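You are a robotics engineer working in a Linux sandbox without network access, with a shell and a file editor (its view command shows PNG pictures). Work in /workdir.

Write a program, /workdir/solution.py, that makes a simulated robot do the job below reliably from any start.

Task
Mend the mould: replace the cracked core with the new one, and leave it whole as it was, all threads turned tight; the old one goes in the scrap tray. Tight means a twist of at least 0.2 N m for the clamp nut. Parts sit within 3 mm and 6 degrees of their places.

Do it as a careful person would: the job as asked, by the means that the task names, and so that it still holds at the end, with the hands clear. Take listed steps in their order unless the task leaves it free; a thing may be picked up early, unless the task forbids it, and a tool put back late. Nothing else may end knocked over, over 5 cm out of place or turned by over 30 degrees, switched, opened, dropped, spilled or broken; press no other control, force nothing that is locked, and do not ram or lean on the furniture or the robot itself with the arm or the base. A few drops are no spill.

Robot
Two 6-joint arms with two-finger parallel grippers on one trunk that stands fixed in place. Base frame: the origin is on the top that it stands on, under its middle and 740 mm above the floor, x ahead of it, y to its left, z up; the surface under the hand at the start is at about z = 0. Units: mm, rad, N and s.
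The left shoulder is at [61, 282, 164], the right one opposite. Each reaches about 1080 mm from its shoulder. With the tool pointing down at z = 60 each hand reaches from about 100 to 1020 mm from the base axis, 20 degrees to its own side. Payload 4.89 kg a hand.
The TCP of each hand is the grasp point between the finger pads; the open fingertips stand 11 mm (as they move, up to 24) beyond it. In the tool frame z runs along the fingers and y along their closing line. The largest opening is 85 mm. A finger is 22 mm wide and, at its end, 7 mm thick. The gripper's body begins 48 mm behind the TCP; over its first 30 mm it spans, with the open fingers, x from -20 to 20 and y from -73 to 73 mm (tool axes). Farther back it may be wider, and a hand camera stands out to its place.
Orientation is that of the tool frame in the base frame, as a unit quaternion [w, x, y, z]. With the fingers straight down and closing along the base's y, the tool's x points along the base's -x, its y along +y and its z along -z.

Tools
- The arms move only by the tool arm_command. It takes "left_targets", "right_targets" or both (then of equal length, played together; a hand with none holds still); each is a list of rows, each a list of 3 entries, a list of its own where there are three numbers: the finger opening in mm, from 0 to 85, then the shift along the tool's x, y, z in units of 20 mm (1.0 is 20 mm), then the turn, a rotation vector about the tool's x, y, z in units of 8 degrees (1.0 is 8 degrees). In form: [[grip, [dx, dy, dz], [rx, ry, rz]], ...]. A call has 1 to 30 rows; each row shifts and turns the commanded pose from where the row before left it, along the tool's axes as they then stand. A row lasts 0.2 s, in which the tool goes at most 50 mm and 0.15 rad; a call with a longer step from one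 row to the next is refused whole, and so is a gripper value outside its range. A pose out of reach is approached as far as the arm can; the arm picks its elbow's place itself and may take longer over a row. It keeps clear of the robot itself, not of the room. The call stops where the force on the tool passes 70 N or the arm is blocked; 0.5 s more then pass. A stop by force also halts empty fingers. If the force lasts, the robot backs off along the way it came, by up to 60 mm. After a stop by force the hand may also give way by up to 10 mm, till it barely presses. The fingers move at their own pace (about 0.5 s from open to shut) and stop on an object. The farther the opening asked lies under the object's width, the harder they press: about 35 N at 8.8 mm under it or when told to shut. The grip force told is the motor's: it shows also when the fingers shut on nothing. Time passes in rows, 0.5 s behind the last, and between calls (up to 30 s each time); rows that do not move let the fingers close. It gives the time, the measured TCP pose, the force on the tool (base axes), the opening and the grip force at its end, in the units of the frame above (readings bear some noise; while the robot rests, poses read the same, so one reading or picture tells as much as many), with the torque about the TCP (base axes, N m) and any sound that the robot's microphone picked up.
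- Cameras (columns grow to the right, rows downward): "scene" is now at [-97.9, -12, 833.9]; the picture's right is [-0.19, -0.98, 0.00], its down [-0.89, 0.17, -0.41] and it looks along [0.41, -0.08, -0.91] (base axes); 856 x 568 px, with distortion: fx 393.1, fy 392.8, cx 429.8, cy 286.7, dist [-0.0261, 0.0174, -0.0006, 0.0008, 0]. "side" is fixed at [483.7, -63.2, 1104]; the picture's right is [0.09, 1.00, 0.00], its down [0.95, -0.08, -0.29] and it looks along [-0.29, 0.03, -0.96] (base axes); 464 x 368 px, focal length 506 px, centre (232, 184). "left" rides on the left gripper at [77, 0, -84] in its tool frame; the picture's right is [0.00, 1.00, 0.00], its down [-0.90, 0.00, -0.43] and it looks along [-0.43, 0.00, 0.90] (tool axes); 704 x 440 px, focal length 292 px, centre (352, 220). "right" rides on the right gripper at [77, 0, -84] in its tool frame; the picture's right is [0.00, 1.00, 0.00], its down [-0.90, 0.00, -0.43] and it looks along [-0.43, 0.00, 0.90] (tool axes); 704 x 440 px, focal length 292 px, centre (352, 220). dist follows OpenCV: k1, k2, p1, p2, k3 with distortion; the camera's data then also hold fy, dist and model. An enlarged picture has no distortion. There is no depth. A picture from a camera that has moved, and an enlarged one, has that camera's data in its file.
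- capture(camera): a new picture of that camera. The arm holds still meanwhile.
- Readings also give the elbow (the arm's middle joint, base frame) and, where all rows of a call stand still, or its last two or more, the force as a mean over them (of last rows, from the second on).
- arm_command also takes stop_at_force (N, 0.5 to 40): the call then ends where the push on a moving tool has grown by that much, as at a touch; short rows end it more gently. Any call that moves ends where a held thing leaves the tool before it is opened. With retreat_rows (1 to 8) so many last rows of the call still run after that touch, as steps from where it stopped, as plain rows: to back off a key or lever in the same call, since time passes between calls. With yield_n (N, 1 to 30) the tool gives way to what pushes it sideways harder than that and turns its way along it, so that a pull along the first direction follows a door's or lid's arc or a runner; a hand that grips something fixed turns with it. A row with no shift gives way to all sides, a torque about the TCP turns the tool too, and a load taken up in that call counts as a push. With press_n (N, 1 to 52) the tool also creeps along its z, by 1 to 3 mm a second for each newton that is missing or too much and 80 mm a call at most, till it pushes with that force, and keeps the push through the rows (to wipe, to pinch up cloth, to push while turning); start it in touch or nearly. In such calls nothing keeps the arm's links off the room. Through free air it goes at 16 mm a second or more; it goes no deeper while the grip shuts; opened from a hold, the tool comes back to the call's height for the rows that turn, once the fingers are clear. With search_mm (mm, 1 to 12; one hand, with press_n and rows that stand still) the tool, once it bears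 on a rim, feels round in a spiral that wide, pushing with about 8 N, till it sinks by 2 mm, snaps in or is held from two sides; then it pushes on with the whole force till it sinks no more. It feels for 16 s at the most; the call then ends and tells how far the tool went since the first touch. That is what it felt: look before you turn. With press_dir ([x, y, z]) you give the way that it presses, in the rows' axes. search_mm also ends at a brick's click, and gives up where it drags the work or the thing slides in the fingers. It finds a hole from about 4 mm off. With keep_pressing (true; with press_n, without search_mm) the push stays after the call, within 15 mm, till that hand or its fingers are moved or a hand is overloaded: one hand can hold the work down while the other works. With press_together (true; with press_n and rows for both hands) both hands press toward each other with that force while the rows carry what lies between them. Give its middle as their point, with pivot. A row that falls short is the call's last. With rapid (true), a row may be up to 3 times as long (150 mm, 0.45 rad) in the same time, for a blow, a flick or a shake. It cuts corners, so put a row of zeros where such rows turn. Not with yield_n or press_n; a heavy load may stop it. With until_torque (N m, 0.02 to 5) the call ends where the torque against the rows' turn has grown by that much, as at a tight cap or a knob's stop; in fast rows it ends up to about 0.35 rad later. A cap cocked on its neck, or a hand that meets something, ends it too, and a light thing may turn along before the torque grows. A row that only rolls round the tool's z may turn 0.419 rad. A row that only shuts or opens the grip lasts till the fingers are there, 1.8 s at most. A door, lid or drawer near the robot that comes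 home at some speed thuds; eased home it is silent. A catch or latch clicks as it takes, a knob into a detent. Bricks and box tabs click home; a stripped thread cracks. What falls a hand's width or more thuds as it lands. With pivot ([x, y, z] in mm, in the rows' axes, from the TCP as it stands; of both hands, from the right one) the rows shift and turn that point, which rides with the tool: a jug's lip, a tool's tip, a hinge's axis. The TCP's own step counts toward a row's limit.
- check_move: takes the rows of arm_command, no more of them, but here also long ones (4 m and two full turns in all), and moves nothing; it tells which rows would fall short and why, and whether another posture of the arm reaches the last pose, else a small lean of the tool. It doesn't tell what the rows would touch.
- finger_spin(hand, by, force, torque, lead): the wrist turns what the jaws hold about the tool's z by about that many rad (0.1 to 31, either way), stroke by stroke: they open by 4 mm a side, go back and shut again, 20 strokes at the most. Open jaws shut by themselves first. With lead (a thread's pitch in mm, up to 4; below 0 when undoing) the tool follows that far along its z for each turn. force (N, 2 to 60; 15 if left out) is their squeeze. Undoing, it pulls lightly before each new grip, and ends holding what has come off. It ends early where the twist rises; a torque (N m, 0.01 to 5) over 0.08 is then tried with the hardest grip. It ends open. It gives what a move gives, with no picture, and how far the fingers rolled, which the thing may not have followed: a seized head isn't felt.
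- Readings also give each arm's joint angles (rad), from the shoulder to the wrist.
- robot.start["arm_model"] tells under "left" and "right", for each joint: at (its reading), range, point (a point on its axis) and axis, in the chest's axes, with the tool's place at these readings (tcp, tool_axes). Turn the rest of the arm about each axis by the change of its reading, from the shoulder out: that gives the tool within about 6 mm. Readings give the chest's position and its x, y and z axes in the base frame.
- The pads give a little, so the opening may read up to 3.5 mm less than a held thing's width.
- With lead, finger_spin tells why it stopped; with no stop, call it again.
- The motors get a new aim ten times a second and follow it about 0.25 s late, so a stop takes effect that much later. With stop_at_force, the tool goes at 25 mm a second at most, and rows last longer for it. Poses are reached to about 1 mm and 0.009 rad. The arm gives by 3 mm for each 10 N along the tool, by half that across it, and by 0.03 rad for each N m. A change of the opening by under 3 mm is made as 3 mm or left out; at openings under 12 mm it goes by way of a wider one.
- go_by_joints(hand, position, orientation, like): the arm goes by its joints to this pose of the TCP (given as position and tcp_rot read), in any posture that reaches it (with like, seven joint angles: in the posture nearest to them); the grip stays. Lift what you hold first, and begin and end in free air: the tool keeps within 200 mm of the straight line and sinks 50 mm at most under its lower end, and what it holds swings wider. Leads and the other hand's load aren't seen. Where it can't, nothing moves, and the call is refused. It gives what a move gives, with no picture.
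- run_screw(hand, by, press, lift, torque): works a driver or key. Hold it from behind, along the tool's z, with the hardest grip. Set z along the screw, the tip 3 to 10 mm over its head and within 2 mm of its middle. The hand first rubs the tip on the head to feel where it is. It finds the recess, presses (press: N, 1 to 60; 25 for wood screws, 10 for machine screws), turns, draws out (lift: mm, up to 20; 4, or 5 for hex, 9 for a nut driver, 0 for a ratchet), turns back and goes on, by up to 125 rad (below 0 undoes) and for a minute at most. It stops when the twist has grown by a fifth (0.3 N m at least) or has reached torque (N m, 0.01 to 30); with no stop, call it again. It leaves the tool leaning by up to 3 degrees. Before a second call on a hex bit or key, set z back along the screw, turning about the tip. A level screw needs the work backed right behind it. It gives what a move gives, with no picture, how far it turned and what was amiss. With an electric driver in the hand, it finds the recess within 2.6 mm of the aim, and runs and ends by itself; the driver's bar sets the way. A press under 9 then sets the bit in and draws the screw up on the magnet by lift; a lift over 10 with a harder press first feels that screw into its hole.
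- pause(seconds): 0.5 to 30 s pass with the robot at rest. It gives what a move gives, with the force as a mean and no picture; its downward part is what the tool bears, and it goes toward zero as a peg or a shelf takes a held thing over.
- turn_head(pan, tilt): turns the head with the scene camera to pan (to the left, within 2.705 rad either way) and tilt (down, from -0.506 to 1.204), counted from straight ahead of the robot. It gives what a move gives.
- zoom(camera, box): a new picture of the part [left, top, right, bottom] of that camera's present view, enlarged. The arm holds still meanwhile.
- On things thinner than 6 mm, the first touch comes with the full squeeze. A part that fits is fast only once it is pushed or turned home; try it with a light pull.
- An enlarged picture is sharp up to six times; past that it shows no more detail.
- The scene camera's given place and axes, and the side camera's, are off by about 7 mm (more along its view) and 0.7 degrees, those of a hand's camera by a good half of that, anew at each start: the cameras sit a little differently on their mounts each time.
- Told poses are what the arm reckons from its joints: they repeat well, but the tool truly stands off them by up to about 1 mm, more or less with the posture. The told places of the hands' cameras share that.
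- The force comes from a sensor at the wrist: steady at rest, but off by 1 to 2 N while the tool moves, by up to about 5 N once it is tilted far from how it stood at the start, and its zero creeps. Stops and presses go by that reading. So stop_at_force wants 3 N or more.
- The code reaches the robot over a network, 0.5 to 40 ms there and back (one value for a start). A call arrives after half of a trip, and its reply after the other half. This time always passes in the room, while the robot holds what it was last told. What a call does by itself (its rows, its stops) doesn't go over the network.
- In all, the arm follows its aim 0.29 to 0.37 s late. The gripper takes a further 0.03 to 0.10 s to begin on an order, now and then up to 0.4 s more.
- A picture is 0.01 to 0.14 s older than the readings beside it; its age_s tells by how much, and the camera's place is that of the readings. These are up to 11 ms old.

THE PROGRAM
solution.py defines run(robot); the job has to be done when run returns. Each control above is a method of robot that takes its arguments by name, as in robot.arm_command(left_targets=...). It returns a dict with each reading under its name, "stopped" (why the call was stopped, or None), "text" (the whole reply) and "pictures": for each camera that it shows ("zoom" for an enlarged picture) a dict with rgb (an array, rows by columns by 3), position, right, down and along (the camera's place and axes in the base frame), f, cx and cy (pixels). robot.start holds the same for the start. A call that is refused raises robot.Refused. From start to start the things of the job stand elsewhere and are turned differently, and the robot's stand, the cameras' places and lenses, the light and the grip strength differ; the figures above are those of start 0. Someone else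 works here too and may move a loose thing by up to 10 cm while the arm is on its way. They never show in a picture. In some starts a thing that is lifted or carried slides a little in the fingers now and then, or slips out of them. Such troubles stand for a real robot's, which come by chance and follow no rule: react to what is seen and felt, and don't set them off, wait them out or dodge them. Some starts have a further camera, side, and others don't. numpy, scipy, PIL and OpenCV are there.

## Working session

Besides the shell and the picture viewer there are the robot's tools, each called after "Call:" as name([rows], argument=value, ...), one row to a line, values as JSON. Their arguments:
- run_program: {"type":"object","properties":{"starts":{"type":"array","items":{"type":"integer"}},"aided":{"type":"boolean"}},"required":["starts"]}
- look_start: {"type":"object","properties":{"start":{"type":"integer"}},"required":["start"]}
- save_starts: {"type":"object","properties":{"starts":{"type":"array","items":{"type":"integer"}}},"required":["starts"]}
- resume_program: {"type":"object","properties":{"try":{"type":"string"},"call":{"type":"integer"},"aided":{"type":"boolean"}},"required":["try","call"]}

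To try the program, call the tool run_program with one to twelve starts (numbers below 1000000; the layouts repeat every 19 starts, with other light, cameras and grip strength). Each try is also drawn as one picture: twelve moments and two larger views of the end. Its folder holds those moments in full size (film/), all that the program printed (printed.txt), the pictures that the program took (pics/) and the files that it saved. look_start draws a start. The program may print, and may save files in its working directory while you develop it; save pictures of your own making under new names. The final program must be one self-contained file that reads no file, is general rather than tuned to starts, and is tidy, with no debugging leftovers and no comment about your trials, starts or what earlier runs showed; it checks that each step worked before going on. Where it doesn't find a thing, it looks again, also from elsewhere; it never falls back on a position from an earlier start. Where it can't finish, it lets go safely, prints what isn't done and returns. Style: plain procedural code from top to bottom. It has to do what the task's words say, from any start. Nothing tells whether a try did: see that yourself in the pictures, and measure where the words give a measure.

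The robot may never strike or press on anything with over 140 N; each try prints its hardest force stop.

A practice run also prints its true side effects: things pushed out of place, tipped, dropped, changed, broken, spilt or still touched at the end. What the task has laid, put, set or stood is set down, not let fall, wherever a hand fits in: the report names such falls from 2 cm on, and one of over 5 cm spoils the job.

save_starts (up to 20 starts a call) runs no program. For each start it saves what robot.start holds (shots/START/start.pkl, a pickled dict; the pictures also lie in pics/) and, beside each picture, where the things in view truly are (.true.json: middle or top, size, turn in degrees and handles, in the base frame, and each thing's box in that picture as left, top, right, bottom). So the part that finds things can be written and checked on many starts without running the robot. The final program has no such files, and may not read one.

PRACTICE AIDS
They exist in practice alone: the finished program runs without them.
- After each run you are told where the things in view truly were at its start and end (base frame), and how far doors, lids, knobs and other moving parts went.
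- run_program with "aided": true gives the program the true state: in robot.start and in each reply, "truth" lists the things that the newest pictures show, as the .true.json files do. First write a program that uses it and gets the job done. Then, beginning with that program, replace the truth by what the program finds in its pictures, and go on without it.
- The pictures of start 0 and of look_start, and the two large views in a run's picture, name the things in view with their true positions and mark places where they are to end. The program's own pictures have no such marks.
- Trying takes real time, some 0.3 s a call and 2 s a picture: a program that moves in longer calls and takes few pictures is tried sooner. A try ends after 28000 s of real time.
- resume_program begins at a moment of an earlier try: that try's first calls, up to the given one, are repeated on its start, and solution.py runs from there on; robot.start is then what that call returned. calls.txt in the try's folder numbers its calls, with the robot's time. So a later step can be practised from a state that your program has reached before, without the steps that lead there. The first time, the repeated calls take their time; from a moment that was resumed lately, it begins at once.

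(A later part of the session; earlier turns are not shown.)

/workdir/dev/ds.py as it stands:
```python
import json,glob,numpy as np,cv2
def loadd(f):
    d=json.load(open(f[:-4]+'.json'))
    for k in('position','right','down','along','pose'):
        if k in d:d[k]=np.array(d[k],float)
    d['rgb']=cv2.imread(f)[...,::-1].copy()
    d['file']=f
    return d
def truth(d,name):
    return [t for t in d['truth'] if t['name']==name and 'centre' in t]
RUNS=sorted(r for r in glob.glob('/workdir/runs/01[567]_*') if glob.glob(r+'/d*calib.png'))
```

```bash
cd /workdir; cat dev/p3.py
```

```text
# ---------------------------------------------------------------- handling

def survey_view(number):
    x, y, yaw = SURVEY[number]
    if not state["load"]:
        state["grip"][HAND] = 85
    if world["leaflet"] is None:
        move(z=max(aim()[2], SURVEY_HEIGHT))
        move(xy=(x, y), z=SURVEY_HEIGHT, yaw=yaw, rest=2)
    else:
        travel([x, y, SURVEY_HEIGHT, yaw, 0.0])
    return look()


def search(name):
    """Look for a thing from above where it was last known, then from all over the bench."""
    known = world["things"].get(name)
    if not state["load"]:
        state["grip"][HAND] = 85
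    if known:
        yaws = sorted(yaws_at(known["xy"], 90.0, aim()[3]), key=lambda yaw: abs(yaw - aim()[3]))
        for yaw in yaws:
            if travel([*known["xy"], 230.0, yaw, 0.0]) and spot(name, [look()]):
                return
    for number in range(len(SURVEY)):
        if spot(name, [survey_view(number)]):
            return
    raise Failed("the %s is not to be found" % name)


def take_hold(name, xy, floor, yaw=0.0):
    """Shut the fingers on a thing that stands at xy; returns whether they hold it."""
    kind = KINDS[THINGS[name]]
    set_grip(0)
    if not grips(kind):
        set_grip(kind["opening"])
        return False
    pose, rot = measured()
    foot = rot.T @ (np.array([*xy, floor]) - pose[:3]) * [1, 0, 1]
    state["load"] = {"name": name, "kind": kind, "foot": foot, "tilt": round(aim()[4] / 5) * 5.0, "turn": pose[3] - yaw}
    world["things"].pop(name, None)
    return True


def let_go(rise):
    kind, state["load"] = state["load"]["kind"], None
    set_grip(kind["opening"])
    move(z=aim()[2] + rise, step=15.0, rest=2)


def holding_pose(xy, floor, yaw):
    """The hand's pose when what it carries stands upright at xy."""
    load = state["load"]
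    return np.array([*(np.array([*xy, floor]) - orient(yaw, load["tilt"]) @ load["foot"]), yaw, load["tilt"]])


def grasps(name):
    """Poses for taking a thing from the bench, best first."""
    thing, kind = world["things"][name], KINDS[THINGS[name]]
    plate = THINGS[name] == "plate"
    poses = []
    for tilt in (0,) if plate else (0, 15, -15, 30, -30):
        pads = np.array([*thing["xy"], thing["floor"] + kind["hang"] - PAD_DEPTH + 11 * abs(np.sin(np.radians(tilt)))])
        for yaw in yaws_at(thing["xy"], 180.0, thing["yaw"]) if plate else yaws_at(thing["xy"]):
            poses.append(np.array([*(pads - PAD_DEPTH * orient(yaw, tilt)[:, 2]), yaw, tilt]))
    return ranked(poses, hand_shape(kind["opening"]), [name], [*thing["xy"], thing["floor"] + kind["height"]])


def pick_up(name):
    """Take a thing from the bench, going by a fresh look from just above it."""
    kind = KINDS[THINGS[name]]
    above = kind["height"] + 14 + tip_reach(kind["opening"]) - kind["hang"]
    for _ in range(8):
        state["grip"][HAND] = kind["opening"]
        expected = world["things"][name]
        pose = approach(grasps(name), above)
        if pose is None:
            raise Failed("the %s is out of reach" % name)
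        if not spot(name, [look()]):
            search(name)
            continue
        thing = world["things"][name]
        shift, turn = thing["xy"] - expected["xy"], thing["yaw"] - expected["yaw"]
        if np.linalg.norm(shift) > 3.5 or abs(turn) > 4:
            continue
        move(xy=pose[:2] + shift, yaw=pose[3] + turn)
        line_up(pose[:2] + shift)
        if not feel_to(pose[2], 6.0, 4.0) and take_hold(name, thing["xy"], thing["floor"], thing["yaw"]):
            return
        move(z=pose[2] + above, step=15.0)
    raise Failed("the %s could not be picked up" % name)


def parking_poses():
    """Poses that set the load down on bare mat near the mould with room all round, best first."""
    kind = state["load"]["kind"]
    length, width = kind["box"]
    shape, boxes = np.concatenate([hand_shape(kind["opening"]), load_shape()]), obstacles()
    yaws = range(-60, 181, 30) if length > width else (0, 90, 180)
    places = np.array([(x, y, yaw) for x in range(120, 500, 20) for y in range(-340, 340, 20) for yaw in yaws], float)
    outline = grid(np.linspace(-length - 10, length + 10, 7), np.linspace(-width - 10, width + 10, 4), 0.0)
    bare = np.max([rate(lambda p: share([view], "mat", outline, p, 1.0), places) for view in world["views"]], 0)
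    rated = []
    for x, y, yaw in places[bare > 0.9]:
        if np.linalg.norm((x, y) - ARM_BASE[HAND]) > 310 and abs(yaw - heading((x, y))) < ROLL_RANGE - 15:
            pose = holding_pose((x, y), 0.0, yaw)
            room = clearance(hand_points(pose, shape), boxes)
            if room > 12:
                away = np.linalg.norm((x, y) - aim()[:2]) + abs(yaw - aim()[3]) / 6
                rated.append((8 * min(room, 40) - away, pose))
    return [pose for _, pose in sorted(rated, key=lambda entry: -entry[0])]


def set_aside():
    """Set the load down on a free part of the bench and see that it stands there."""
    name, load = state["load"]["name"], state["load"]
    tried = []
    for _ in range(4):
        poses = [pose for pose in parking_poses() if all(np.linalg.norm(pose[:2] - xy) > 70 for xy in tried)]
        pose = approach(poses, 28.0)
        if pose is None:
            break
        if feel_to(pose[2] - 8, 4.0) and aim()[2] < pose[2] + 11:
            xy = (pose[:3] + orient(*pose[3:]) @ load["foot"])[:2]
            world["things"][name] = {"xy": xy, "yaw": pose[3] - load["turn"], "floor": 0.0}
            let_go(load["kind"]["height"] + 20)
            if not spot(name, [look()]):
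                search(name)
            return
        tried.append(pose[:2])
        move(z=pose[2] + 60)
    raise Failed("there is no free place for the " + name)


def recover():
    """Find what has slipped from the fingers."""
    load, state["load"] = state["load"], None
    world["things"][load["name"]] = {"xy": aim()[:2], "yaw": aim()[3] - load["turn"], "floor": 0.0}
    move(z=aim()[2] + 40)
    search(load["name"])


def park():
    try:
        set_aside()
    except Dropped:
        recover()


def bring(name, fit):
    """Carry a thing from the bench to its place; 'fit' puts it there and tells whether it did."""
    for _ in range(8):
        try:
            if not state["load"]:
                pick_up(name)
            if state["load"]["tilt"] == 0 and fit():
                return
            if state["load"]:
                set_aside()
        except Dropped:
            recover()
    raise Failed("the %s could not be put in its place" % name)


def go_over_mould(xy, z, yaws):
    for yaw in yaws:
        if travel([*xy, z, yaw, 0.0]):
            return
    raise Failed("there is no way to the mould")


def lengthwise():
    """The turns of the hand that close the fingers across the mould, nearest first."""
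    return sorted(yaws_at(on_mould(0), 180.0, world["mould"][2]), key=lambda yaw: abs(yaw - aim()[3]))


def view_of_mould(xy):
    state["grip"][HAND] = 85
    go_over_mould(xy, 170.0, sorted(yaws_at(xy, 180.0, world["mould"][2] + 90), key=lambda yaw: abs(yaw - aim()[3])))
    return look()


def lower_onto(xy, floor, yaw, slack, force):
    """Lower the load over the pins or the stud at xy; returns whether it came to rest within slack of the floor."""
    pose = holding_pose(xy, floor, yaw)
    go_over_mould(pose[:2], state["load"]["foot"][2] + 136, [yaw])
    move(z=pose[2] + state["load"]["lead"], step=10.0, stop_at_force=force)
    line_up(pose[:2])
    feel_to(pose[2] - 5, force, 2.5)
    if aim()[2] > pose[2] + 2.5:
        play([aim()] * 3, press_n=force + 4, search_mm=3)
    if aim()[2] < pose[2] + slack:
        return True
    move(z=state["load"]["foot"][2] + 136, step=8.0)
    return False


# ---------------------------------------------------------------- the job

def find_everything():
    views = [survey_view(0)]
    if fold_left_arm() and fold_left_arm():
        raise Failed("the left arm could not be moved out of the way")
    for number in range(1, len(SURVEY)):
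        views.append(survey_view(number))
        if number >= 2:
            world["mould"] = find_mould(views)
            world["leaflet"] = find_leaflet([view for view in views if view["axes"][0, 2] > 0.3])
            if world["mould"] is not None and world["leaflet"] is not None:
                break
    if world["mould"] is None:
        raise Failed("the mould is not to be found")
    close = []
    for z in (175.0, 195.0):
        for yaw in sorted(yaws_at(on_mould(0), 90.0, world["mould"][2]), key=lambda yaw: (z - 185) * -yaw):
            if travel([*on_mould(0), z, yaw, 0.0]):
                close.append(look())
        if calibrate(close) < 1.0:
            break
    else:
        raise Failed("the mould could not be measured")
    world["views"] = [place_camera(view) for view in views + close]
    if world["leaflet"] is not None:
        again = find_leaflet([view for view in views if view["axes"][0, 2] > 0.3])
        world["leaflet"] = world["leaflet"] if again is None else again
    for name in ("scrap tray", "new core"):
        if not spot(name, world["views"]):
            search(name)


def take_nut_off(name, side):
    xy, nut = on_mould(side * STUD_OFFSET), KINDS["nut"]
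    first, last = heading(xy) - ROLL_RANGE, heading(xy) + ROLL_RANGE
    state["grip"][HAND] = nut["opening"]
    go_over_mould(xy, 158.0, [first])
    line_up(xy)
    z = NUT_SEAT + nut["hang"]
    if feel_to(z, 6.0, 4.0):
        raise Failed("the fingers do not get round the " + name)
    for stroke in range(12):
        set_grip(0)
        if not grips(nut):
            raise Failed("the fingers do not find the " + name)
        if stroke == 0:
            move(yaw=first + 24, turn=4.0)
        z = min(z + PITCH * (last - first) / 360, NUT_SEAT + nut["hang"] + 7.5)
        move(z=z, yaw=last, turn=23.0)
        if stroke >= 5 and not feel_to(z + 5, 4.0, 1.5) and take_hold(name, xy, aim()[2] - nut["hang"]):
            return
        set_grip(38)
        move(xy=xy, z=z, yaw=first, turn=23.0)
    raise Failed("the %s does not come off" % name)


def lift_off(z):
    """Draw what the hand holds straight up from its pins."""
    if feel_to(z, 30.0, 5.0):
        raise Failed("the %s sticks" % state["load"]["name"])


def remove_nut(name, side):
    take_nut_off(name, side)
    try:
        lift_off(162.0)
        set_aside()
    except Dropped:
        recover()


def remove_plate():
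    plate = KINDS["plate"]
    state["grip"][HAND] = plate["opening"]
    go_over_mould(on_mould(0), 155.0, lengthwise())
    line_up(on_mould(0))
    if feel_to(PLATE_SEAT + plate["hang"], 6.0, 5.0) or not take_hold("cavity plate", on_mould(0), PLATE_SEAT,
                                                                      world["mould"][2]):
        raise Failed("the cavity plate could not be gripped")
    try:
        lift_off(160.0)
        world["closed"] = False
        set_aside()
    except Dropped:
        world["closed"] = False
        recover()


def cracked_pocket():
    """The place of the core that is rust brown instead of bright."""
    for _ in range(3):
        view = view_of_mould(on_mould(0))
        places = np.array([(*on_mould(side * POCKET_OFFSET), 0.0) for side in (-1, 1)])
        rust = share([view], "rust", rings((6, 9), POCKET_FLOOR + 26), places)
        if abs(rust[0] - rust[1]) > 0.4:
            return places[rust.argmax(), :2]
        move(yaw=aim()[3] + (180 if aim()[3] < heading(on_mould(0)) else -180) * 0.6, turn=20.0)
    raise Failed("neither core looks cracked")


def put_in_tray():
    """Stand the load on the tray's floor; returns whether it is there."""
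    load = state["load"]
    for _ in range(5):
        tray = world["things"]["scrap tray"]
        poses = []
        for along, across in ((0, 0), (25, 0), (-25, 0), (25, 12), (-25, 12), (25, -12), (-25, -12)):
            xy = tray["xy"] + along * unit(tray["yaw"]) + across * unit(tray["yaw"] + 90)
            for tilt in (0, 15, -15, 30, -30):
                for yaw in yaws_at(xy, 30.0, tray["yaw"]):
                    foot = np.array([*xy, 4.0 + 15 * abs(np.sin(np.radians(tilt)))])
                    pose = np.array([*(foot - orient(yaw, tilt) @ load["foot"]), yaw, tilt])
                    low = hand_points(pose, hand_shape(load["kind"]["opening"]))
                    low = low[low[:, 2] < 37, :2] - tray["xy"]
                    if (np.abs(low @ np.array([unit(tray["yaw"]), unit(tray["yaw"] + 90)]).T) < (54, 39)).all():
                        poses.append(pose)
        pose = approach(ranked(poses, hand_shape(load["kind"]["opening"]), ["scrap tray"]), 60.0)
        if pose is None:
            raise Failed("the scrap tray is out of reach")
        if not spot("scrap tray", [look()]):
            search("scrap tray")
        elif np.linalg.norm(world["things"]["scrap tray"]["xy"] - tray["xy"]) < 9:
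            move(z=pose[2] + 40, step=15.0)
            if feel_to(pose[2] - 10, 4.0) and aim()[2] < pose[2] + 12:
                xy = (pose[:3] + orient(*pose[3:]) @ load["foot"])[:2]
                let_go(70.0)
                view = look()
                if share([view], "red", rings([24], 4.0), np.array([[*xy, 0.0]]))[0] > 0.3:
                    return True
                world["things"][load["name"]] = {"xy": xy, "yaw": 0.0, "floor": 0.0}
                search("scrap tray")
                search(load["name"])
                return False
            move(z=pose[2] + 60)
    return False


def scrap_core(xy):
    core = KINDS["scrap"]
    state["grip"][HAND] = 42
    go_over_mould(xy, 150.0, lengthwise())
    line_up(xy)
    if feel_to(POCKET_FLOOR + core["hang"], 6.0, 5.0) or not take_hold("cracked core", xy, POCKET_FLOOR):
        raise Failed("the cracked core could not be gripped")
    try:
        lift_off(130.0)
    except Dropped:
        recover()
    bring("cracked core", put_in_tray)


def fit_core(xy):
    state["load"]["lead"] = 38.0
    if not lower_onto(xy, POCKET_FLOOR, lengthwise()[0], 9.0, 8.0):
        return False
    let_go(60.0)
    if not sits_at(view_of_mould(xy), xy, POCKET_FLOOR + 26, 3.1):
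        raise Failed("the new core does not sit in its pocket")
    return True


def fit_plate():
    state["load"]["lead"] = 62.0
    yaw = world["mould"][2] + state["load"]["turn"]
    if not lower_onto(on_mould(0), PLATE_SEAT, yaws_at(on_mould(0), 360.0, yaw)[0], 9.0, 14.0):
        return False
    let_go(70.0)
    world["closed"] = True
    view = view_of_mould(on_mould(0))
    if not (sits_at(view, on_mould(0), SPRUE_TOP, 2.1)
            and all(sits_at(view, on_mould(side * STUD_OFFSET), NUT_SEAT, 7.3) for side in (-1, 1))):
        raise Failed("the cavity plate does not sit on the mould")
    return True


def fit_nut(name, side):
    xy, nut = on_mould(side * STUD_OFFSET), KINDS["nut"]
    first, last = heading(xy) + ROLL_RANGE, heading(xy) - ROLL_RANGE
    seated = NUT_SEAT + nut["hang"]
    state["load"]["lead"] = 22.0
    if not lower_onto(xy, NUT_SEAT + 7.5, first, 4.8, 4.0):
        return False
    state["load"] = None
    move(xy=xy, z=aim()[2] - 2.0, yaw=last, turn=16.0, until_torque=0.15)
    for _ in range(12):
        set_grip(38)
        move(xy=xy, z=seated + 2.0, yaw=first, turn=23.0)
        set_grip(0)
        if not grips(nut):
            raise Failed("the fingers do not find the " + name)
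        if "torque" in move(z=seated + 0.4, yaw=last, turn=23.0, until_torque=0.15) and tighten(xy, seated):
            break
    else:
        raise Failed("the %s does not turn tight" % name)
    set_grip(nut["opening"])
    move(z=160.0, step=15.0, rest=2)
    if not sits_at(look(), xy, NUT_TOP, 4.3):
        raise Failed("the %s is not down on its bush" % name)
    return True


def tighten(xy, z):
    """Turn the nut slowly with a fresh grip; returns whether it stood the full twist."""
    set_grip(38)
    move(xy=xy, z=z + 0.3, yaw=heading(xy) + 40, turn=23.0)
    line_up(xy)
    set_grip(0)
    return "torque" in move(yaw=aim()[3] - 60, turn=2.2, until_torque=TWIST)


def mend_mould(done):
    nuts = (("first nut", -1), ("second nut", 1))
    find_everything()
    for name, side in nuts:
        remove_nut(name, side)
    remove_plate()
    pocket = cracked_pocket()
    scrap_core(pocket)
    done.append("cracked core in the scrap tray")
    bring("new core", lambda: fit_core(pocket))
    done.append("new core in its pocket")
    bring("cavity plate", fit_plate)
    done.append("cavity plate back on")
    for name, side in nuts:
        bring(name, lambda: fit_nut(name, side))
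        done.append(name + " tight")


def withdraw():
    """Put down whatever is still held and lift the open hand clear."""
    try:
        if state["load"]:
            set_aside()
    except (Failed, Dropped):
        state["load"] = None
        if reading("opening") > 10:
            feel_to(20.0, 4.0, 5.0)
    state["load"] = None
    set_grip(min(85.0, max(44.0, float(reading("opening")) + 18)))
    move(z=max(aim()[2], 240.0))


def run(robot):
    state.update(robot=robot, reply=robot.start, aim={}, rot={}, grip={"left": 85, "right": 85}, load=None,
                 mount=np.zeros(6), tint=(0.0, 0.0, 140.0))
    world.update(mould=None, leaflet=None, closed=True, things={}, views=[])
    resync("left")
    resync("right")
    steps = ["cracked core in the scrap tray", "new core in its pocket", "cavity plate back on",
             "first nut tight", "second nut tight"]
    done = []
    try:
        mend_mould(done)
        print("Done: the mould is whole with the new core, and the cracked one is in the scrap tray.")
    except (Failed, robot.Refused) as reason:
        print("Stopped: %s. Not done: %s." % (reason, "; ".join(step for step in steps if step not in done)))
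    withdraw()
```

```bash
cd /workdir; cat dev/hooks.py; echo ------; cat dev/fit.py; echo ------; cat dev/fallen.py
```

```text
# ---- development hooks
import json,time,traceback,functools
np.set_printoptions(precision=1, suppress=True, linewidth=200)
_logf=open('log.txt','w')
def _log(*a):
    print(f"[{state['reply']['t']:.1f} c{state.get('calls',0)}]"+'  '*state.get('depth',0),*a,file=_logf);_logf.flush()
class _Robot:
    def __init__(s,r):s.r=r;s.start=r.start;s.Refused=r.Refused
    def __getattr__(s,n):
        f=getattr(s.r,n)
        def g(**k):
            state['calls']=state.get('calls',0)+1
            r=f(**k)
            if n=='capture':
                p=r['pictures'][k['camera']];state['n']=state.get('n',0)+1
                tag=traceback.extract_stack()[-3].name if len(traceback.extract_stack())>3 else ''
                nm=f"d{state['n']:03d}_{tag}"
                cv2.imwrite(nm+'.png',np.asarray(p['rgb'])[...,::-1])
                d={a:(v.tolist() if hasattr(v,'tolist') else v) for a,v in p.items() if a!='rgb'}
                d.update(truth=r.get('truth',[]),pose=measured()[0].tolist(),opening=state['reply']['right_opening'],mount=list(map(float,state['mount'])),
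                    world=json.loads(json.dumps({a:v for a,v in world.items() if a!='views'},default=lambda o:o.tolist())))
                json.dump(d,open(nm+'.json','w'))
                state['truth']=[t for t in r.get('truth',[]) if 'centre' in t]
                _log('PIC',nm,' '.join(f"{t['name'][:7]}{[int(c) for c in t['centre']]}"+(f"T{t['tilt']}" if t['tilt']>2 else '') for t in state['truth'] if t['name'] in('clamp nut','new core','cracked core','cavity plate','scrap tray')))
            elif n=='arm_command':
                h='left' if 'left_targets' in k else 'right';o={a:v for a,v in k.items() if 'targets' not in a}
                old=state['reply'];state['reply']=r
                if o or r['stopped']:
                    _log('cmd',o,'m',measured(h)[0],'F',r[h+'_wrist_force'],'Tz',r[h+'_torque'][2],'o',r[h+'_opening'],(r['stopped'] or '')[:200 if 'search_mm' in o else 75])
                    if 'search_mm' in o:_log(r['text'][:500].replace('\n',' '))
                if r['stopped'] and 'left the tool' in r['stopped']:print('SLIP',state['load'] and state['load']['name'],r['t'],measured()[0])
            elif n=='check_move' and 'short' in r['text']:_log('chk',r['text'][:130])
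            return r
        return g
def _wrap(name,show=lambda r:r):
    f=globals()[name]
    def g(*a,**k):
        args=[x for x in a if isinstance(x,(str,int,float,np.ndarray))]
        _log('>',name,*args);state['depth']=state.get('depth',0)+1
        try:r=f(*a,**k)
        except BaseException as e:
            state['depth']-=1;_log('!',name,type(e).__name__,e);raise
        state['depth']-=1
        if r is not None:_log('<',name,show(r))
        return r
    globals()[name]=g
for _n in 'search pick_up set_aside recover bring lower_onto remove_nut remove_plate cracked_pocket put_in_tray scrap_core fit_core fit_plate fit_nut tighten approach withdraw'.split():
    if _n in globals():_wrap(_n)
_wrap('calibrate',lambda r:(round(r,2),state['mount'][:3],np.degrees(state['mount'][3:]),world['mould']))
_wrap('find_leaflet');_wrap('take_hold',lambda r:(r,state['load'] and state['load']['foot'],state['reply']['right_opening'],state['reply']['right_grip_force']))
_spot=spot
def spot(name,views):
    r=_spot(name,views);_log('spot',name,r,world['things'].get(name) if r else '');return r
_sits=sits_at
def sits_at(view,xy,z,bore):
    h=centre_of_hole(view,xy,bore,z,5.0);r=_sits(view,xy,z,bore);_log('sits',z,None if h is None else (h-xy).round(2).tolist(),r);return r
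_run=run
def run(robot):
    _run(_Robot(robot))
------
from fallen import *
KINDS['nut'].update(sections=((9.0,-7.5,-2.5),(14.0,-2.5,7.5)),stands_out='gold')
KINDS['core'].update(sections=((15.0,-13.0,-3.0),(11.8,-3.0,13.0)),stands_out='bare')
KINDS['scrap'].update(sections=((15.0,-13.0,-3.0),(11.8,-3.0,13.0)),stands_out='brown')
def extra(v):
    rgb=v['d']['rgb'].astype(np.float32)
    red, green, blue = cv2.split(cv2.GaussianBlur(rgb, (0, 0), 0.9) + 6.0)
    warm, yellow = np.log(red / green)-state['tint'][0], np.log(green / blue)-state['tint'][1]
    level=green/state['tint'][2]
    v['gold']=np.maximum(ramp(yellow,0.35,0.6)*ramp(warm,0.45,0.33),v['brass']).astype(np.float32)
    v['brown']=(ramp(warm+0.5*yellow,0.12,0.22)*ramp(warm - yellow, 0.45, 0.3) * ramp(level, 1.0, 0.75)*ramp(yellow,0.6,0.45)).astype(np.float32)
    v['bare']=ramp(warm-0.5*yellow,-0.31,-0.2).astype(np.float32)
    g=np.log(cv2.GaussianBlur(rgb.mean(2),(0,0),0.9)+12)
    v['edges']=ramp(np.hypot(*np.gradient(g)),0.015,0.07).astype(np.float32)
    return v

def resting(kind, pose):
    """The middle and the axes of a round part at (x, y, bearing, lean, floor), lying on that floor."""
    frame = Rotation.from_euler("ZY", pose[2:4], degrees=True).as_matrix()
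    rise = max(radius * abs(frame[2, 0]) - end * frame[2, 2] for radius, *ends in kind["sections"] for end in ends)
    return np.array([*pose[:2], pose[4] + rise]), frame

CIRCLE=rings([1.0], 0.0, 24)
def likeness(views, kind, pose):
    """How well a round part in this pose matches the colours and the edges in the views."""
    middle, frame = resting(kind, pose)
    spokes, total = CIRCLE @ frame.T, []
    for view in views:
        centre = project(view, middle).round()
        faces, upper = np.zeros((2, 101, 101), np.uint8)
        near = 1 if (view["place"] - middle) @ frame[:, 2] > 0 else -1
        end = near * kind["height"] / 2
        for number, (radius, *ends) in enumerate((*kind["sections"][::near], (kind["bore"], end, end))):
            rims = project(view, middle + radius * spokes + np.reshape(ends, (2, 1, 1)) * frame[:, 2])
            rims = ((rims - centre + 50) * 16).astype(np.int32)
            up = (spokes[:, 2] > 0.3) | (np.array([[-1], [1]]) * frame[2, 2] > 0.3)
            cv2.fillConvexPoly(faces, cv2.convexHull(rims.reshape(-1, 2)), 2 * number + 1, shift=4)
            cv2.fillConvexPoly(faces, cv2.convexHull(rims[max(near, 0)]), 2 * number + 2, shift=4)
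            cv2.fillConvexPoly(upper, cv2.convexHull(rims[up]), 1, shift=4)
        seen, sharp, free = (cv2.getRectSubPix(view[layer], (101, 101), tuple(centre))
                             for layer in (kind["stands_out"], "edges", "free"))
        whole = np.minimum(faces, 1)
        inside, outside, edges = (mask * free / (mask.sum() + 1) for mask in (
            upper - cv2.erode(upper, K9), cv2.dilate(whole, K9) - whole,
            cv2.morphologyEx(faces, cv2.MORPH_GRADIENT, K3) > 0))
        total.append((seen * (inside - outside) + WE*sharp * edges).sum())
    return float(np.mean(total))
K3=cv2.getStructuringElement(cv2.MORPH_CROSS,(3,3));WE=1.5
K9=cv2.getStructuringElement(cv2.MORPH_ELLIPSE,(11,11))
def climb(score, pose, steps, rounds):
    best = score(pose)
    for _ in range(rounds):
        for step in np.diag(steps)[np.nonzero(steps)]:
            for sign in (1, -1):
                while (value := score(pose + sign * step)) > best:
                    best, pose = value, pose + sign * step
        steps = steps / 2.0
    return best, pose
def fit_fallen(views,kind,xy,floors):
    def score(pose):return likeness(views,kind,pose)
    side=kind.get('side',90)
    starts=[np.array([*xy,b,l,f],float) for f in floors for b,l in [(0,0),(0,180)]+[(b,side) for b in range(0,360,30)]+[(b,35) for b in range(0,360,60)]]
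    fits=sorted((climb(score,p,np.array([3.,3,0,0,0]),3) for p in starts),key=lambda f:-f[0])
    fits=[climb(score,p,np.array([2.,2,12,0,0]) if p[3]!=35 else np.array([2.,2,16,10,0]),3) for _,p in fits[:6]]
    return sorted(fits,key=lambda f:-f[0])
KINDS['core']['side']=KINDS['scrap']['side']=102
if __name__=='__main__':
    C=cases();tiles=[]
    for i,c in enumerate(C):
        t=c['t'];kind=KINDS[{'clamp nut':'nut','new core':'core','cracked core':'scrap'}[t['name']]]
        V=[extra(dv(f)) for f in c['files']]
        bx=obstacles(list(world['things']))
        V2=[v for v in V if clearance(np.linspace(np.array(t['centre'])+[0,0,14],v['place'],30),bx)>0] or V
        V2=V2[:3]
        t0=time.time();F=fit_fallen(V2,kind,np.array(t['centre'][:2])+np.random.uniform(-4,4,2),(0,16,70))
        s,p=F[0];m,fr=resting(kind,p)
        rival=[f for f in F if resting(kind,f[1])[1][:,2]@fr[:,2]<0.7]
        print(i,t['name'],len(V2),'true tilt',t['tilt'],'fit',p[2:].round(),'err',m-t['centre'],round(s,2),'rival',(round(rival[0][0],2),rival[0][1][2:].round().tolist()) if rival else None,round(time.time()-t0,1))
        for v in (V2*2)[:2]:
            x,y=project(v,np.array(t['centre'])).astype(int)
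            im=cv2.resize(cv2.copyMakeBorder(v['d']['rgb'],60,60,60,60,0)[y+10:y+110,x+10:x+110,::-1],(170,170),interpolation=cv2.INTER_CUBIC)
            for r,*ends in kind['sections']:
                for e in ends:
                    q=(project(v,m+r*CIRCLE@fr.T+e*fr[:,2])-[x-50,y-50]+0.5)*1.7
                    cv2.polylines(im,[q.astype(np.int32)],True,(255,0,255),1)
            cv2.putText(im,str(i),(2,14),0,0.5,(255,255,0),1);tiles.append(im)
    cv2.imwrite('/tmp/m.png',np.vstack([np.hstack(tiles[i:i+8]) for i in range(0,len(tiles),8)]))
------
import sys,time;sys.path.insert(0,'/workdir/dev')
from ds import *
exec(open('/workdir/dev/p1.py').read()+open('/workdir/dev/p2.py').read()+open('/workdir/dev/p3.py').read())
np.set_printoptions(precision=1,suppress=True,linewidth=200)
def dv(f):
    d=loadd(f);state.update(mount=np.array(d['mount']),load=None);state.setdefault('tint',(0,0,140))
    w=d['world'];world.update(mould=np.array(w['mould']),leaflet=None if w['leaflet'] is None else np.array(w['leaflet']),closed=w['closed'],things={k:{a:(np.array(b) if isinstance(b,list) else b) for a,b in t.items()} for k,t in w['things'].items()})
    v=develop(d,d['pose'],d['opening']);v['d']=d;return v
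def cases(pattern='/workdir/runs/019_*'):
    out=[]
    for r in sorted(glob.glob(pattern)):
        fs=sorted(glob.glob(r+'/d*after_drop.json'));cur=None
        for f in fs:
            d=json.load(open(f));p=np.array(d['pose'])
            if p[2]>280:cur=None;continue
            ts=[t for t in d['truth'] if t['name'] in('clamp nut','new core','cracked core') and np.linalg.norm(np.array(t['centre'][:2])-p[:2])<4]
            if not ts:continue
            t=ts[-1]
            if cur is None:cur=dict(t=t,files=[]);out.append(cur)
            cur['files'].append(f[:-5]+'.png')
    return out
if __name__=='__main__':
    C=cases();print(len(C));tiles=[]
    for i,c in enumerate(C):
        print(i,c['files'][0][14:-15],len(c['files']),c['t']['name'],c['t']['centre'],c['t']['tilt'],c['t']['yaw'])
        for f in (c['files']*2)[:2]:
            v=dv(f);x,y=project(v,np.array(c['t']['centre'])).astype(int)
            im=cv2.copyMakeBorder(v['d']['rgb'],60,60,60,60,0)[y+10:y+110,x+10:x+110,::-1]
            im=cv2.resize(im,(170,170),interpolation=cv2.INTER_CUBIC);cv2.putText(im,str(i),(2,14),0,0.5,(255,0,255),1);tiles.append(im)
    while len(tiles)%8:tiles.append(tiles[0]*0)
    cv2.imwrite('/tmp/m.png',np.vstack([np.hstack(tiles[i:i+8]) for i in range(0,len(tiles),8)]))
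```

View /workdir/start0/pics/000_scene.png

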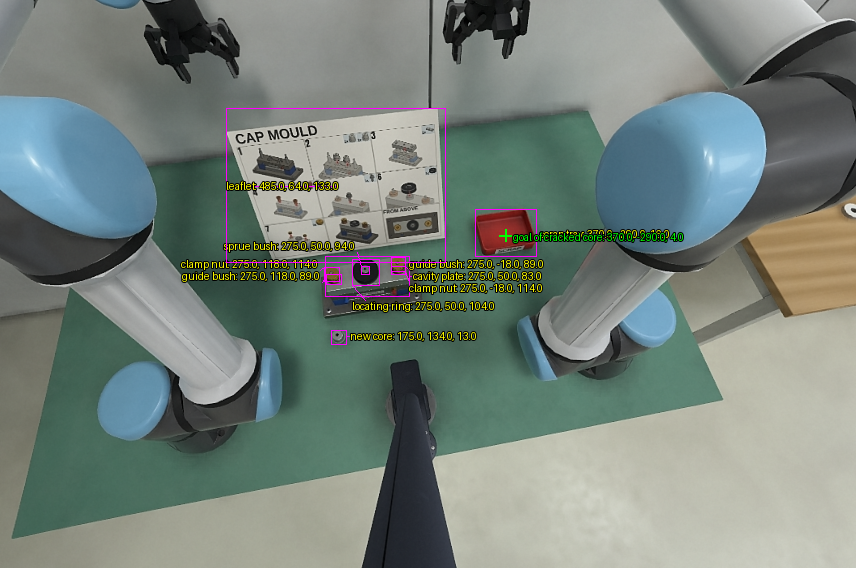

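```bash
cd /workdir; ls runs | tail -30; cut -c1-190 runs/018_start3/log.txt | grep -v "until_torque': 0.15" | head -230
```

```text
017_start10
017_start12
017_start13
017_start15
017_start17
017_start2
017_start3
017_start4
017_start5
017_start6
017_start7
017_start9
018_start0
018_start1
018_start15
018_start3
018_start5
018_start6
019_start10
019_start11
019_start12
019_start13
019_start14
019_start16
019_start18
019_start2
019_start4
019_start7
019_start8
019_start9
[4.0 c3] PIC d001_survey_view new cor[330, 45, 13] cavity [225, 150, 83] clamp n[225, 218, 114] clamp n[225, 82, 114] scrap t[202, -184, 16]
[13.8 c7] PIC d002_survey_view new cor[330, 45, 13] cavity [225, 150, 83] clamp n[225, 218, 114] clamp n[225, 82, 114] scrap t[202, -184, 16]
[17.2 c10] PIC d003_survey_view new cor[330, 45, 13] cavity [225, 150, 83] clamp n[225, 218, 114] clamp n[225, 82, 114]
[17.2 c10] > find_leaflet
[17.2 c10] < find_leaflet [405.5 158.5  -5.8]
[25.0 c13] PIC d004_find_everything new cor[330, 45, 13] cavity [225, 150, 83] clamp n[225, 218, 114] clamp n[225, 82, 114] scrap t[202, -184, 16]
[27.7 c16] PIC d005_find_everything new cor[330, 45, 13] cavity [225, 150, 83] clamp n[225, 218, 114] clamp n[225, 82, 114] scrap t[202, -184, 16]
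[30.3 c19] PIC d006_find_everything new cor[330, 45, 13] cavity [225, 150, 83] clamp n[225, 218, 114] clamp n[225, 82, 114] scrap t[202, -184, 16]
[33.0 c22] PIC d007_find_everything new cor[330, 45, 13] cavity [225, 150, 83] clamp n[225, 218, 114] clamp n[225, 82, 114] scrap t[202, -184, 16]
[33.0 c22] > calibrate
[33.0 c22] < calibrate (0.23, array([-1.8, -1.7,  2.9]), array([-0.1, -0.1, -0. ]), array([224.9, 149.9,  90.4]))
[33.0 c22] > find_leaflet
[33.0 c22] < find_leaflet [405.  153.6  -5.8]
[33.0 c22] spot scrap tray True {'xy': array([ 200. , -184.8]), 'yaw': np.float64(99.375), 'floor': 0.0}
[33.0 c22] spot new core True {'xy': array([329.8,  45.9]), 'yaw': np.float64(0.0), 'floor': 0.0}
[33.0 c22] > remove_nut first nut -1
[53.0 c27]   cmd {'stop_at_force': 6.0} m [ 225.3   82.1  132.9 -108.1    0. ] F [0.5, -0.9, 0.6] Tz 0.03 o 43.9 
[116.9 c51]   cmd {'stop_at_force': 4.0} m [225.   81.8 141.6 224.   -0.1] F [-0.8, -2.4, 0.1] Tz 0.03 o 26.9 stopped in row 5 (right hand): the force on the tool changed by as much as 
[129.3 c56]   cmd {'stop_at_force': 4.0} m [225.2  82.1 143.9 223.7  -0.1] F [0.0, -0.9, -0.2] Tz -0.01 o 26.9 
[129.3 c56]   > take_hold first nut [225.4  81.9] 118.5
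[130.4 c57]   < take_hold (True, array([ 0.2,  0. , 25.3]), 26.9, 48.6)
[132.3 c58]   cmd {'stop_at_force': 30.0} m [225.1  81.8 161.3 223.7  -0.3] F [0.4, -0.2, -0.4] Tz -0.01 o 26.9 
[132.3 c58]   > set_aside
[132.3 c58]     > approach 28.0
[138.9 c60]     < approach [240.  -19.8  25.3  90.    0. ]
[141.9 c61]     cmd {'stop_at_force': 4.0} m [240.3 -19.2  26.2  90.    0. ] F [0.4, -1.0, 1.2] Tz 0.03 o 26.9 stopped in row 12 (right hand): the force on the tool changed by as much as
[145.2 c64]     PIC d008_set_aside new cor[330, 45, 13] cavity [225, 150, 83] clamp n[225, 218, 114] clamp n[240, -20, 8] scrap t[202, -184, 16]
[145.2 c64]     spot first nut True {'xy': array([239.8, -20.2]), 'yaw': np.float64(0.0), 'floor': 0.0}
[145.2 c64] > remove_nut second nut 1
[158.9 c71]   cmd {'stop_at_force': 6.0} m [ 224.2  217.1  132.6 -101.4    0.2] F [0.6, -1.8, 0.0] Tz -0.01 o 43.9 
[220.9 c95]   cmd {'stop_at_force': 4.0} m [224.8 217.6 141.5 230.7  -0.1] F [1.1, -1.5, 0.1] Tz 0.02 o 26.9 stopped in row 4 (right hand): the force on the tool changed by as much as 
[233.4 c100]   cmd {'stop_at_force': 4.0} m [224.4 217.2 144.4 230.6  -0.1] F [0.0, -0.5, -0.4] Tz 0.0 o 26.9 
[233.4 c100]   > take_hold second nut [224.4 217.9] 118.5
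[234.5 c101]   < take_hold (True, array([ 0.6, -0. , 25.9]), 26.9, 48.5)
[236.3 c102]   cmd {'stop_at_force': 30.0} m [224.3 217.4 161.8 230.6  -0.1] F [0.8, -0.8, -0.8] Tz -0.01 o 26.9 
[236.3 c102]   > set_aside
[236.3 c102]     > approach 28.0
[241.0 c104]     < approach [319.4 320.   25.9 180.    0. ]
[244.0 c105]     cmd {'stop_at_force': 4.0} m [319.3 320.2  27.8 180.2   0.1] F [0.1, -0.9, 0.9] Tz 0.01 o 26.9 stopped in row 12 (right hand): the force on the tool changed by as much as
[247.3 c108]     PIC d009_set_aside new cor[330, 45, 13] cavity [225, 150, 83] clamp n[320, 320, 8] clamp n[240, -20, 8]
[247.3 c108]     spot second nut True {'xy': array([320.3, 320.4]), 'yaw': np.float64(0.0), 'floor': 0.0}
[247.3 c108] > remove_plate
[259.1 c114]   cmd {'stop_at_force': 6.0} m [225.1 150.1  92.5  90.6   0. ] F [0.1, -0.9, 1.2] Tz 0.01 o 79.9 
[259.1 c114]   > take_hold cavity plate [224.9 149.9] 70.0 90.43759059973324
[260.6 c115]   < take_hold (True, array([ 0.1,  0. , 23. ]), 56.1, 48.7)
[264.4 c116]   cmd {'stop_at_force': 30.0} m [225.1 149.7 159.9  90.5   0. ] F [0.6, -0.7, -10.2] Tz -0.01 o 56.1 
[264.4 c116]   > set_aside
[264.4 c116]     > approach 28.0
[269.2 c118]     < approach [340.  180.1  23.   90.    0. ]
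[272.4 c119]     cmd {'stop_at_force': 4.0} m [340.3 181.   22.9  90.   -0.2] F [0.4, -0.5, -7.3] Tz -0.02 o 56.1 stopped in row 13 (right hand): the force on the tool changed by as much as
[276.1 c122]     PIC d010_set_aside new cor[330, 45, 13] cavity [340, 181, 13] clamp n[320, 320, 8] clamp n[240, -20, 8] cracked[225, 124, 73] scrap t[202, -184, 16]
[276.1 c122]     spot cavity plate True {'xy': array([340. , 180.6]), 'yaw': np.float64(90.08287026170603), 'floor': 0.0}
[276.1 c122] > cracked_pocket
[281.4 c125]   PIC d011_view_of_mould new cor[330, 45, 13] cavity [340, 181, 13] clamp n[320, 320, 8] clamp n[240, -20, 8] cracked[225, 124, 73] scrap t[202, -184, 16]
[281.4 c125] < cracked_pocket [225.1 123.9]
[281.4 c125] > scrap_core [225.1 123.9]
[292.1 c131]   cmd {'stop_at_force': 6.0} m [225.3 123.6  96.5  90.6  -0.1] F [-0.2, -0.9, 0.0] Tz 0.03 o 42.5 
[292.1 c131]   > take_hold cracked core [225.1 123.9] 60.0
[293.3 c132]   < take_hold (True, array([-0.3,  0. , 36.6]), 24.5, 49.0)
[295.8 c133]   cmd {'stop_at_force': 30.0} m [225.1 123.3 129.5  90.6  -0.1] F [0.2, -0.7, -1.0] Tz 0.0 o 24.5 
[295.8 c133]   > bring cracked core
[295.8 c133]     > put_in_tray
[295.8 c133]       > approach 60.0
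[301.1 c135]       < approach [ 200.  -185.    40.6   99.4    0. ]
[301.1 c136]       PIC d012_put_in_tray new cor[330, 45, 13] cavity [340, 181, 13] clamp n[320, 320, 8] clamp n[240, -20, 8] cracked[202, -185, 77] scrap t[202, -184, 16]
[301.1 c136]       spot scrap tray True {'xy': array([ 200.5, -185.8]), 'yaw': np.float64(99.375), 'floor': 0.0}
[306.4 c138]       cmd {'stop_at_force': 4.0} m [ 201.9 -185.4   40.3   99.7   -0.2] F [1.6, -0.5, 0.6] Tz 0.02 o 24.5 stopped in row 17 (right hand): the force on the tool changed by as muc
[310.1 c141]       PIC d013_put_in_tray new cor[330, 45, 13] cavity [340, 181, 13] clamp n[320, 320, 8] clamp n[240, -20, 8] cracked[202, -185, 17] scrap t[202, -184, 16]
[310.1 c141]     < put_in_tray True
[310.1 c141] > bring new core
[310.1 c141]   > pick_up new core
[310.1 c141]     > approach 25.225
[313.7 c143]     < approach [329.8  45.9  36.5 105.    0. ]
[313.7 c144]     PIC d014_pick_up new cor[330, 45, 13] cavity [340, 181, 13] clamp n[320, 320, 8] clamp n[240, -20, 8] scrap t[202, -184, 16]
[313.7 c144]     spot new core True {'xy': array([330.2,  44.7]), 'yaw': np.float64(0.0), 'floor': 0.0}
[317.1 c146]     cmd {'stop_at_force': 6.0} m [331.1  45.3  36.6 105.1  -0. ] F [0.1, -0.9, 0.5] Tz 0.01 o 45.6 
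[317.1 c146]     > take_hold new core [330.2  44.7] 0.0 0.0
[318.6 c147]     < take_hold (True, array([ 0.4,  0. , 36.6]), 24.5, 48.6)
[318.6 c147]   > fit_core [225.1 123.9]
[318.6 c147]     > lower_onto [225.1 123.9] 60.0 90.43759059973324 9.0 8.0
[324.4 c150]       cmd {'stop_at_force': 8.0} m [225.4 124.2 134.8  90.6   0.1] F [0.4, -1.3, -0.8] Tz 0.02 o 24.5 
[329.0 c151]       cmd {'stop_at_force': 8.0} m [225.1 124.5  96.4  90.7   0.1] F [0.0, -0.8, 1.6] Tz 0.03 o 24.5 stopped in row 20 (right hand): the force on the tool changed by as much as
[329.0 c151]     < lower_onto True
[336.6 c156]     PIC d015_view_of_mould new cor[225, 124, 73] cavity [340, 181, 13] clamp n[320, 320, 8] clamp n[240, -20, 8] cracked[202, -185, 17] scrap t[202, -184, 16]
[336.6 c156]     sits 86.0 [-0.44, 0.0] True
[336.6 c156]   < fit_core True
[336.6 c156] > bring cavity plate
[336.6 c156]   > pick_up cavity plate
[336.6 c156]     > approach 49.83333333333333
[341.6 c158]     < approach [340.  180.6  23.   90.1   0. ]
[341.6 c159]     PIC d016_pick_up new cor[225, 124, 73] cavity [340, 181, 13] clamp n[320, 320, 8] clamp n[240, -20, 8] scrap t[202, -184, 16]
[341.6 c159]     spot cavity plate True {'xy': array([340. , 180.8]), 'yaw': np.float64(90.05638090985565), 'floor': 0.0}
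[349.9 c164]     cmd {'stop_at_force': 6.0} m [340.5 180.5  23.5  90.2   0.1] F [0.5, -1.2, 0.4] Tz 0.01 o 80.2 
[349.9 c164]     > take_hold cavity plate [340.  180.8] 0.0 90.05638090985565
[351.1 c165]     < take_hold (True, array([-0.7, -0. , 23.8]), 56.1, 48.5)
[351.1 c165]   > fit_plate
[351.1 c165]     > lower_onto [224.9 149.9] 70.0 90.54329067058174 9.0 14.0
[355.4 c168]       cmd {'stop_at_force': 14.0} m [225.5 148.6 156.2  90.6   0.2] F [0.0, -0.8, -9.7] Tz 0.01 o 56.1 
[364.1 c171]       cmd {'stop_at_force': 14.0} m [225.1 149.1  93.8  90.6   0.1] F [1.1, -0.6, -8.8] Tz 0.0 o 56.1 stopped in row 29 (right hand): the force on the tool changed by as much as
[364.1 c171]     < lower_onto True
[372.3 c176]     PIC d017_view_of_mould new cor[225, 124, 73] cavity [225, 149, 83] clamp n[320, 320, 8] clamp n[240, -20, 8] scrap t[202, -184, 16]
[372.3 c176]     sits 116.0 [0.31, -0.5] True
[372.3 c176]     sits 106.0 [0.06, -0.44] True
[372.3 c176]     sits 106.0 [0.06, -0.12] True
[372.3 c176]   < fit_plate True
[372.3 c176] > bring first nut
[372.3 c176]   > pick_up first nut
[372.3 c176]     > approach 24.65
[376.3 c178]     < approach [239.8 -20.2  26.4 180.    0. ]
[376.3 c179]     PIC d018_pick_up new cor[225, 124, 73] cavity [225, 149, 83] clamp n[320, 320, 8] clamp n[240, -20, 8] cracked[202, -185, 17] scrap t[202, -184, 16]
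[376.3 c179]     spot first nut True {'xy': array([240.3, -20.1]), 'yaw': np.float64(0.0), 'floor': 0.0}
[380.8 c182]     cmd {'stop_at_force': 6.0} m [240.6 -20.2  25.9 180.2  -0. ] F [1.5, -0.4, 1.2] Tz 0.03 o 43.5 
[380.8 c182]     > take_hold first nut [240.3 -20.1] 0.0 0.0
[382.0 c183]     < take_hold (True, array([-0.3, -0. , 26. ]), 26.9, 48.7)
[382.0 c183]   > fit_nut first nut -1
[382.0 c183]     > lower_onto [225.4  81.9] 113.5 223.85120739557732 4.8 4.0
[386.8 c186]       cmd {'stop_at_force': 4.0} m [225.2  82.2 161.5 223.9   0. ] F [0.2, -0.7, -0.5] Tz 0.02 o 26.9 
[392.9 c190]       cmd {'stop_at_force': 4.0} m [225.2  82.3 139.1 223.9   0. ] F [0.2, -0.4, -0.3] Tz 0.03 o 26.9 stopped in row 12 (right hand): the force on the tool changed by as much as
[392.9 c190]     < lower_onto True
[462.1 c215]     > tighten [225.4  81.9] 132.4
[473.7 c222]       cmd {'until_torque': 0.36} m [225.   82.5 132.4  84.3   0.1] F [0.6, -0.2, -0.3] Tz -0.17 o 26.9 stopped in row 9 (right hand): the torque grew by the amount asked; the co
[473.7 c222]     < tighten True
[476.2 c225]     PIC d019_fit_nut new cor[225, 124, 73] cavity [225, 149, 83] clamp n[320, 320, 8] clamp n[225, 82, 113] scrap t[202, -184, 16]
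[476.2 c225]     sits 121.0 [-0.5, 0.12] True
[476.2 c225]   < fit_nut True
[476.2 c225] > bring second nut
[476.2 c225]   > pick_up second nut
[476.2 c225]     > approach 24.65
[480.8 c227]     < approach [320.3 320.4  26.4  90.    0. ]
[480.8 c228]     PIC d020_pick_up new cor[225, 124, 73] cavity [225, 149, 83] clamp n[320, 320, 8] clamp n[225, 82, 113]
[480.8 c228]     spot second nut True {'xy': array([319.8, 319.9]), 'yaw': np.float64(0.0), 'floor': 0.0}
[487.4 c233]     cmd {'stop_at_force': 6.0} m [319.6 320.9  26.5  90.6   0.1] F [0.1, -1.4, 0.6] Tz 0.03 o 43.5 
[487.4 c233]     > take_hold second nut [319.8 319.9] 0.0 0.0
[488.6 c234]     < take_hold (True, array([ 0.9, -0. , 26.5]), 26.9, 48.8)
[488.6 c234]   > fit_nut second nut 1
[488.6 c234]     > lower_onto [224.4 217.9] 113.5 230.4321737404432 4.8 4.0
[495.8 c237]       cmd {'stop_at_force': 4.0} m [224.2 217.  160.9 230.7   0.1] F [0.4, -0.7, -0.7] Tz -0.01 o 26.9 
[500.8 c240]       cmd {'stop_at_force': 4.0} m [224.4 217.2 140.  230.7   0.2] F [3.8, -0.2, -1.6] Tz 0.0 o 26.9 stopped in row 12 (right hand): the force on the tool changed by as much as
[500.8 c240]     < lower_onto True
[570.6 c265]     > tighten [224.4 217.9] 132.4
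[581.1 c271]       cmd {'until_torque': 0.36} m [225.1 218.9 132.9  90.3  -0.1] F [-0.2, 0.6, 0.9] Tz -0.16 o 26.9 stopped in row 9 (right hand): the torque grew by the amount asked; the com
[581.1 c271]     < tighten True
[583.8 c274]     PIC d021_fit_nut new cor[225, 124, 73] cavity [225, 149, 83] clamp n[225, 218, 113] clamp n[225, 82, 113] scrap t[202, -184, 16]
[583.8 c274]     sits 121.0 [0.38, 0.44] True
[583.8 c274]   < fit_nut True
[583.8 c274] > withdraw
```

```bash
cd /workdir; cat dev/x1.py | head -70; cat dev/ds.py | head -30; nproc; tail -12 runs/018_start3/printed.txt; ls runs/018_start3 | head -8
```

```text
import random
def tnow(name):
    return [t for t in state['truth'] if t['name']==name]
def after_drop(name,tname,tag,others=()):
    state['load']=None
    set_grip(50 if name!='cavity plate' else 82)
    state['robot'].pause(seconds=2.0)
    here=aim()
    move(z=260.0);state['grip'][HAND]=85
    move(z=300.0,rest=2);look()
    c=[t for t in tnow(tname) if all(np.linalg.norm(np.array(t['centre'])-o)>6 for o in others)]
    if not c:
        for k in (0,1,2,7):
            survey_view(k);c=[t for t in tnow(tname) if all(np.linalg.norm(np.array(t['centre'])-o)>6 for o in others)]
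            if c:break
    if not c:
        _log('RES',name,tag,'LOST');return None
    t=c[0];p=np.array(t['centre'])
    extra=''
    if name=='cavity plate':
        extra=[(u['name'][:6],[int(q) for q in np.array(u['centre'])-p],u['tilt']) for u in state['truth'] if u['name'] in('sprue bush','locating ring','guide bush')]
    _log('RES',name,tag,'moved',(p[:2]-here[:2]).round(),'z',p[2],'tilt',t['tilt'],extra)
    flat=t['foot_top_z'][0]<1.5 and p[2]>0 and (t['tilt']<3 or (t['tilt']>177 and 'nut' in name))
    if not flat and p[2]>0 and np.linalg.norm(p[:2]-ARM_BASE[HAND])>270:
        for yaw in yaws_at(p[:2],90.0):
            if travel([*p[:2],max(p[2]+80,110.0),yaw,0.0]):look()
    if p[2]>0:world['things'][name]={'xy':p[:2].astype(float),'yaw':float(t['yaw']),'floor':max(0.0,t['foot_top_z'][0])}
    where[name]=p
    return flat
where={}
def nut_trial(name,side):
    load=state['load'];hang=load['foot'][2]
    yaw=90.0*-side
    mode=random.choice(['top','top','high','mid','low'])
    d=random.uniform(3,30) if mode=='top' else random.uniform(38,55)
    xy=on_mould(side*STUD_OFFSET)
    if not travel([*xy,126+hang,yaw,0.0]):
        _log('no way');travel([*xy,140+hang,yaw,0.0]);move(z=126+hang)
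    move(xy=on_mould(side*(STUD_OFFSET+d)))
    if mode in('mid','low'):move(z=hang+(55 if mode=='mid' else 28),step=15.0,stop_at_force=10.0)
    oth=[where[n] for n in where if 'nut' in n and n!=name]+([np.array([*on_mould(STUD_OFFSET),114])] if 'second nut' not in where and name!='second nut' else [])
    return after_drop(name,'clamp nut',f'{mode} d={d:.0f}',oth)
def mend_mould(done):
    find_everything()
    random.seed(int(abs(state['mount'][0])*1e6))
    ok={}
    for name,side in (("first nut", -1), ("second nut", 1)):
        try:
            take_nut_off(name,side);lift_off(153.0)
            ok[name]=nut_trial(name,side)
        except Dropped:
            oth=[where[n] for n in where if 'nut' in n and n!=name]+([np.array([*on_mould(STUD_OFFSET),114])] if name!='second nut' else [])
            ok[name]=after_drop(name,'clamp nut','REAL',oth)
    for k in range(3):
        for name,side in (("first nut", -1), ("second nut", 1)):
            if ok[name]:
                try:
                    pick_up(name);ok[name]=nut_trial(name,side) if state['load']['tilt']==0 else set_aside()
                except Dropped:
                    ok[name]=after_drop(name,'clamp nut','REAL',[where[n] for n in where if 'nut' in n and n!=name])
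                except Failed as e:
                    _log('fail',e);ok[name]=False
    plate=KINDS['plate'];state["grip"][HAND] = plate["opening"]
    go_over_mould(on_mould(0), 155.0, lengthwise());line_up(on_mould(0))
    if feel_to(PLATE_SEAT + plate["hang"], 6.0, 5.0) or not take_hold("cavity plate", on_mould(0), PLATE_SEAT,world["mould"][2]):raise Failed('plate')
    try:
        lift_off(150.0);world['closed']=False
        mode=random.choice(['top','top','table130','table60','table60'])
        if mode=='top':
import json,glob,numpy as np,cv2
def loadd(f):
    d=json.load(open(f[:-4]+'.json'))
    for k in('position','right','down','along','pose'):
        if k in d:d[k]=np.array(d[k],float)
    d['rgb']=cv2.imread(f)[...,::-1].copy()
    d['file']=f
    return d
def truth(d,name):
    return [t for t in d['truth'] if t['name']==name and 'centre' in t]
RUNS=sorted(r for r in glob.glob('/workdir/runs/01[567]_*') if glob.glob(r+'/d*calib.png'))
2
Done: the mould is whole with the new core, and the cracked one is in the scrap tray.
calls.txt
d001_survey_view.json
d001_survey_view.png
d002_survey_view.json
d002_survey_view.png
d003_survey_view.json
d003_survey_view.png
d004_find_everything.json
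```

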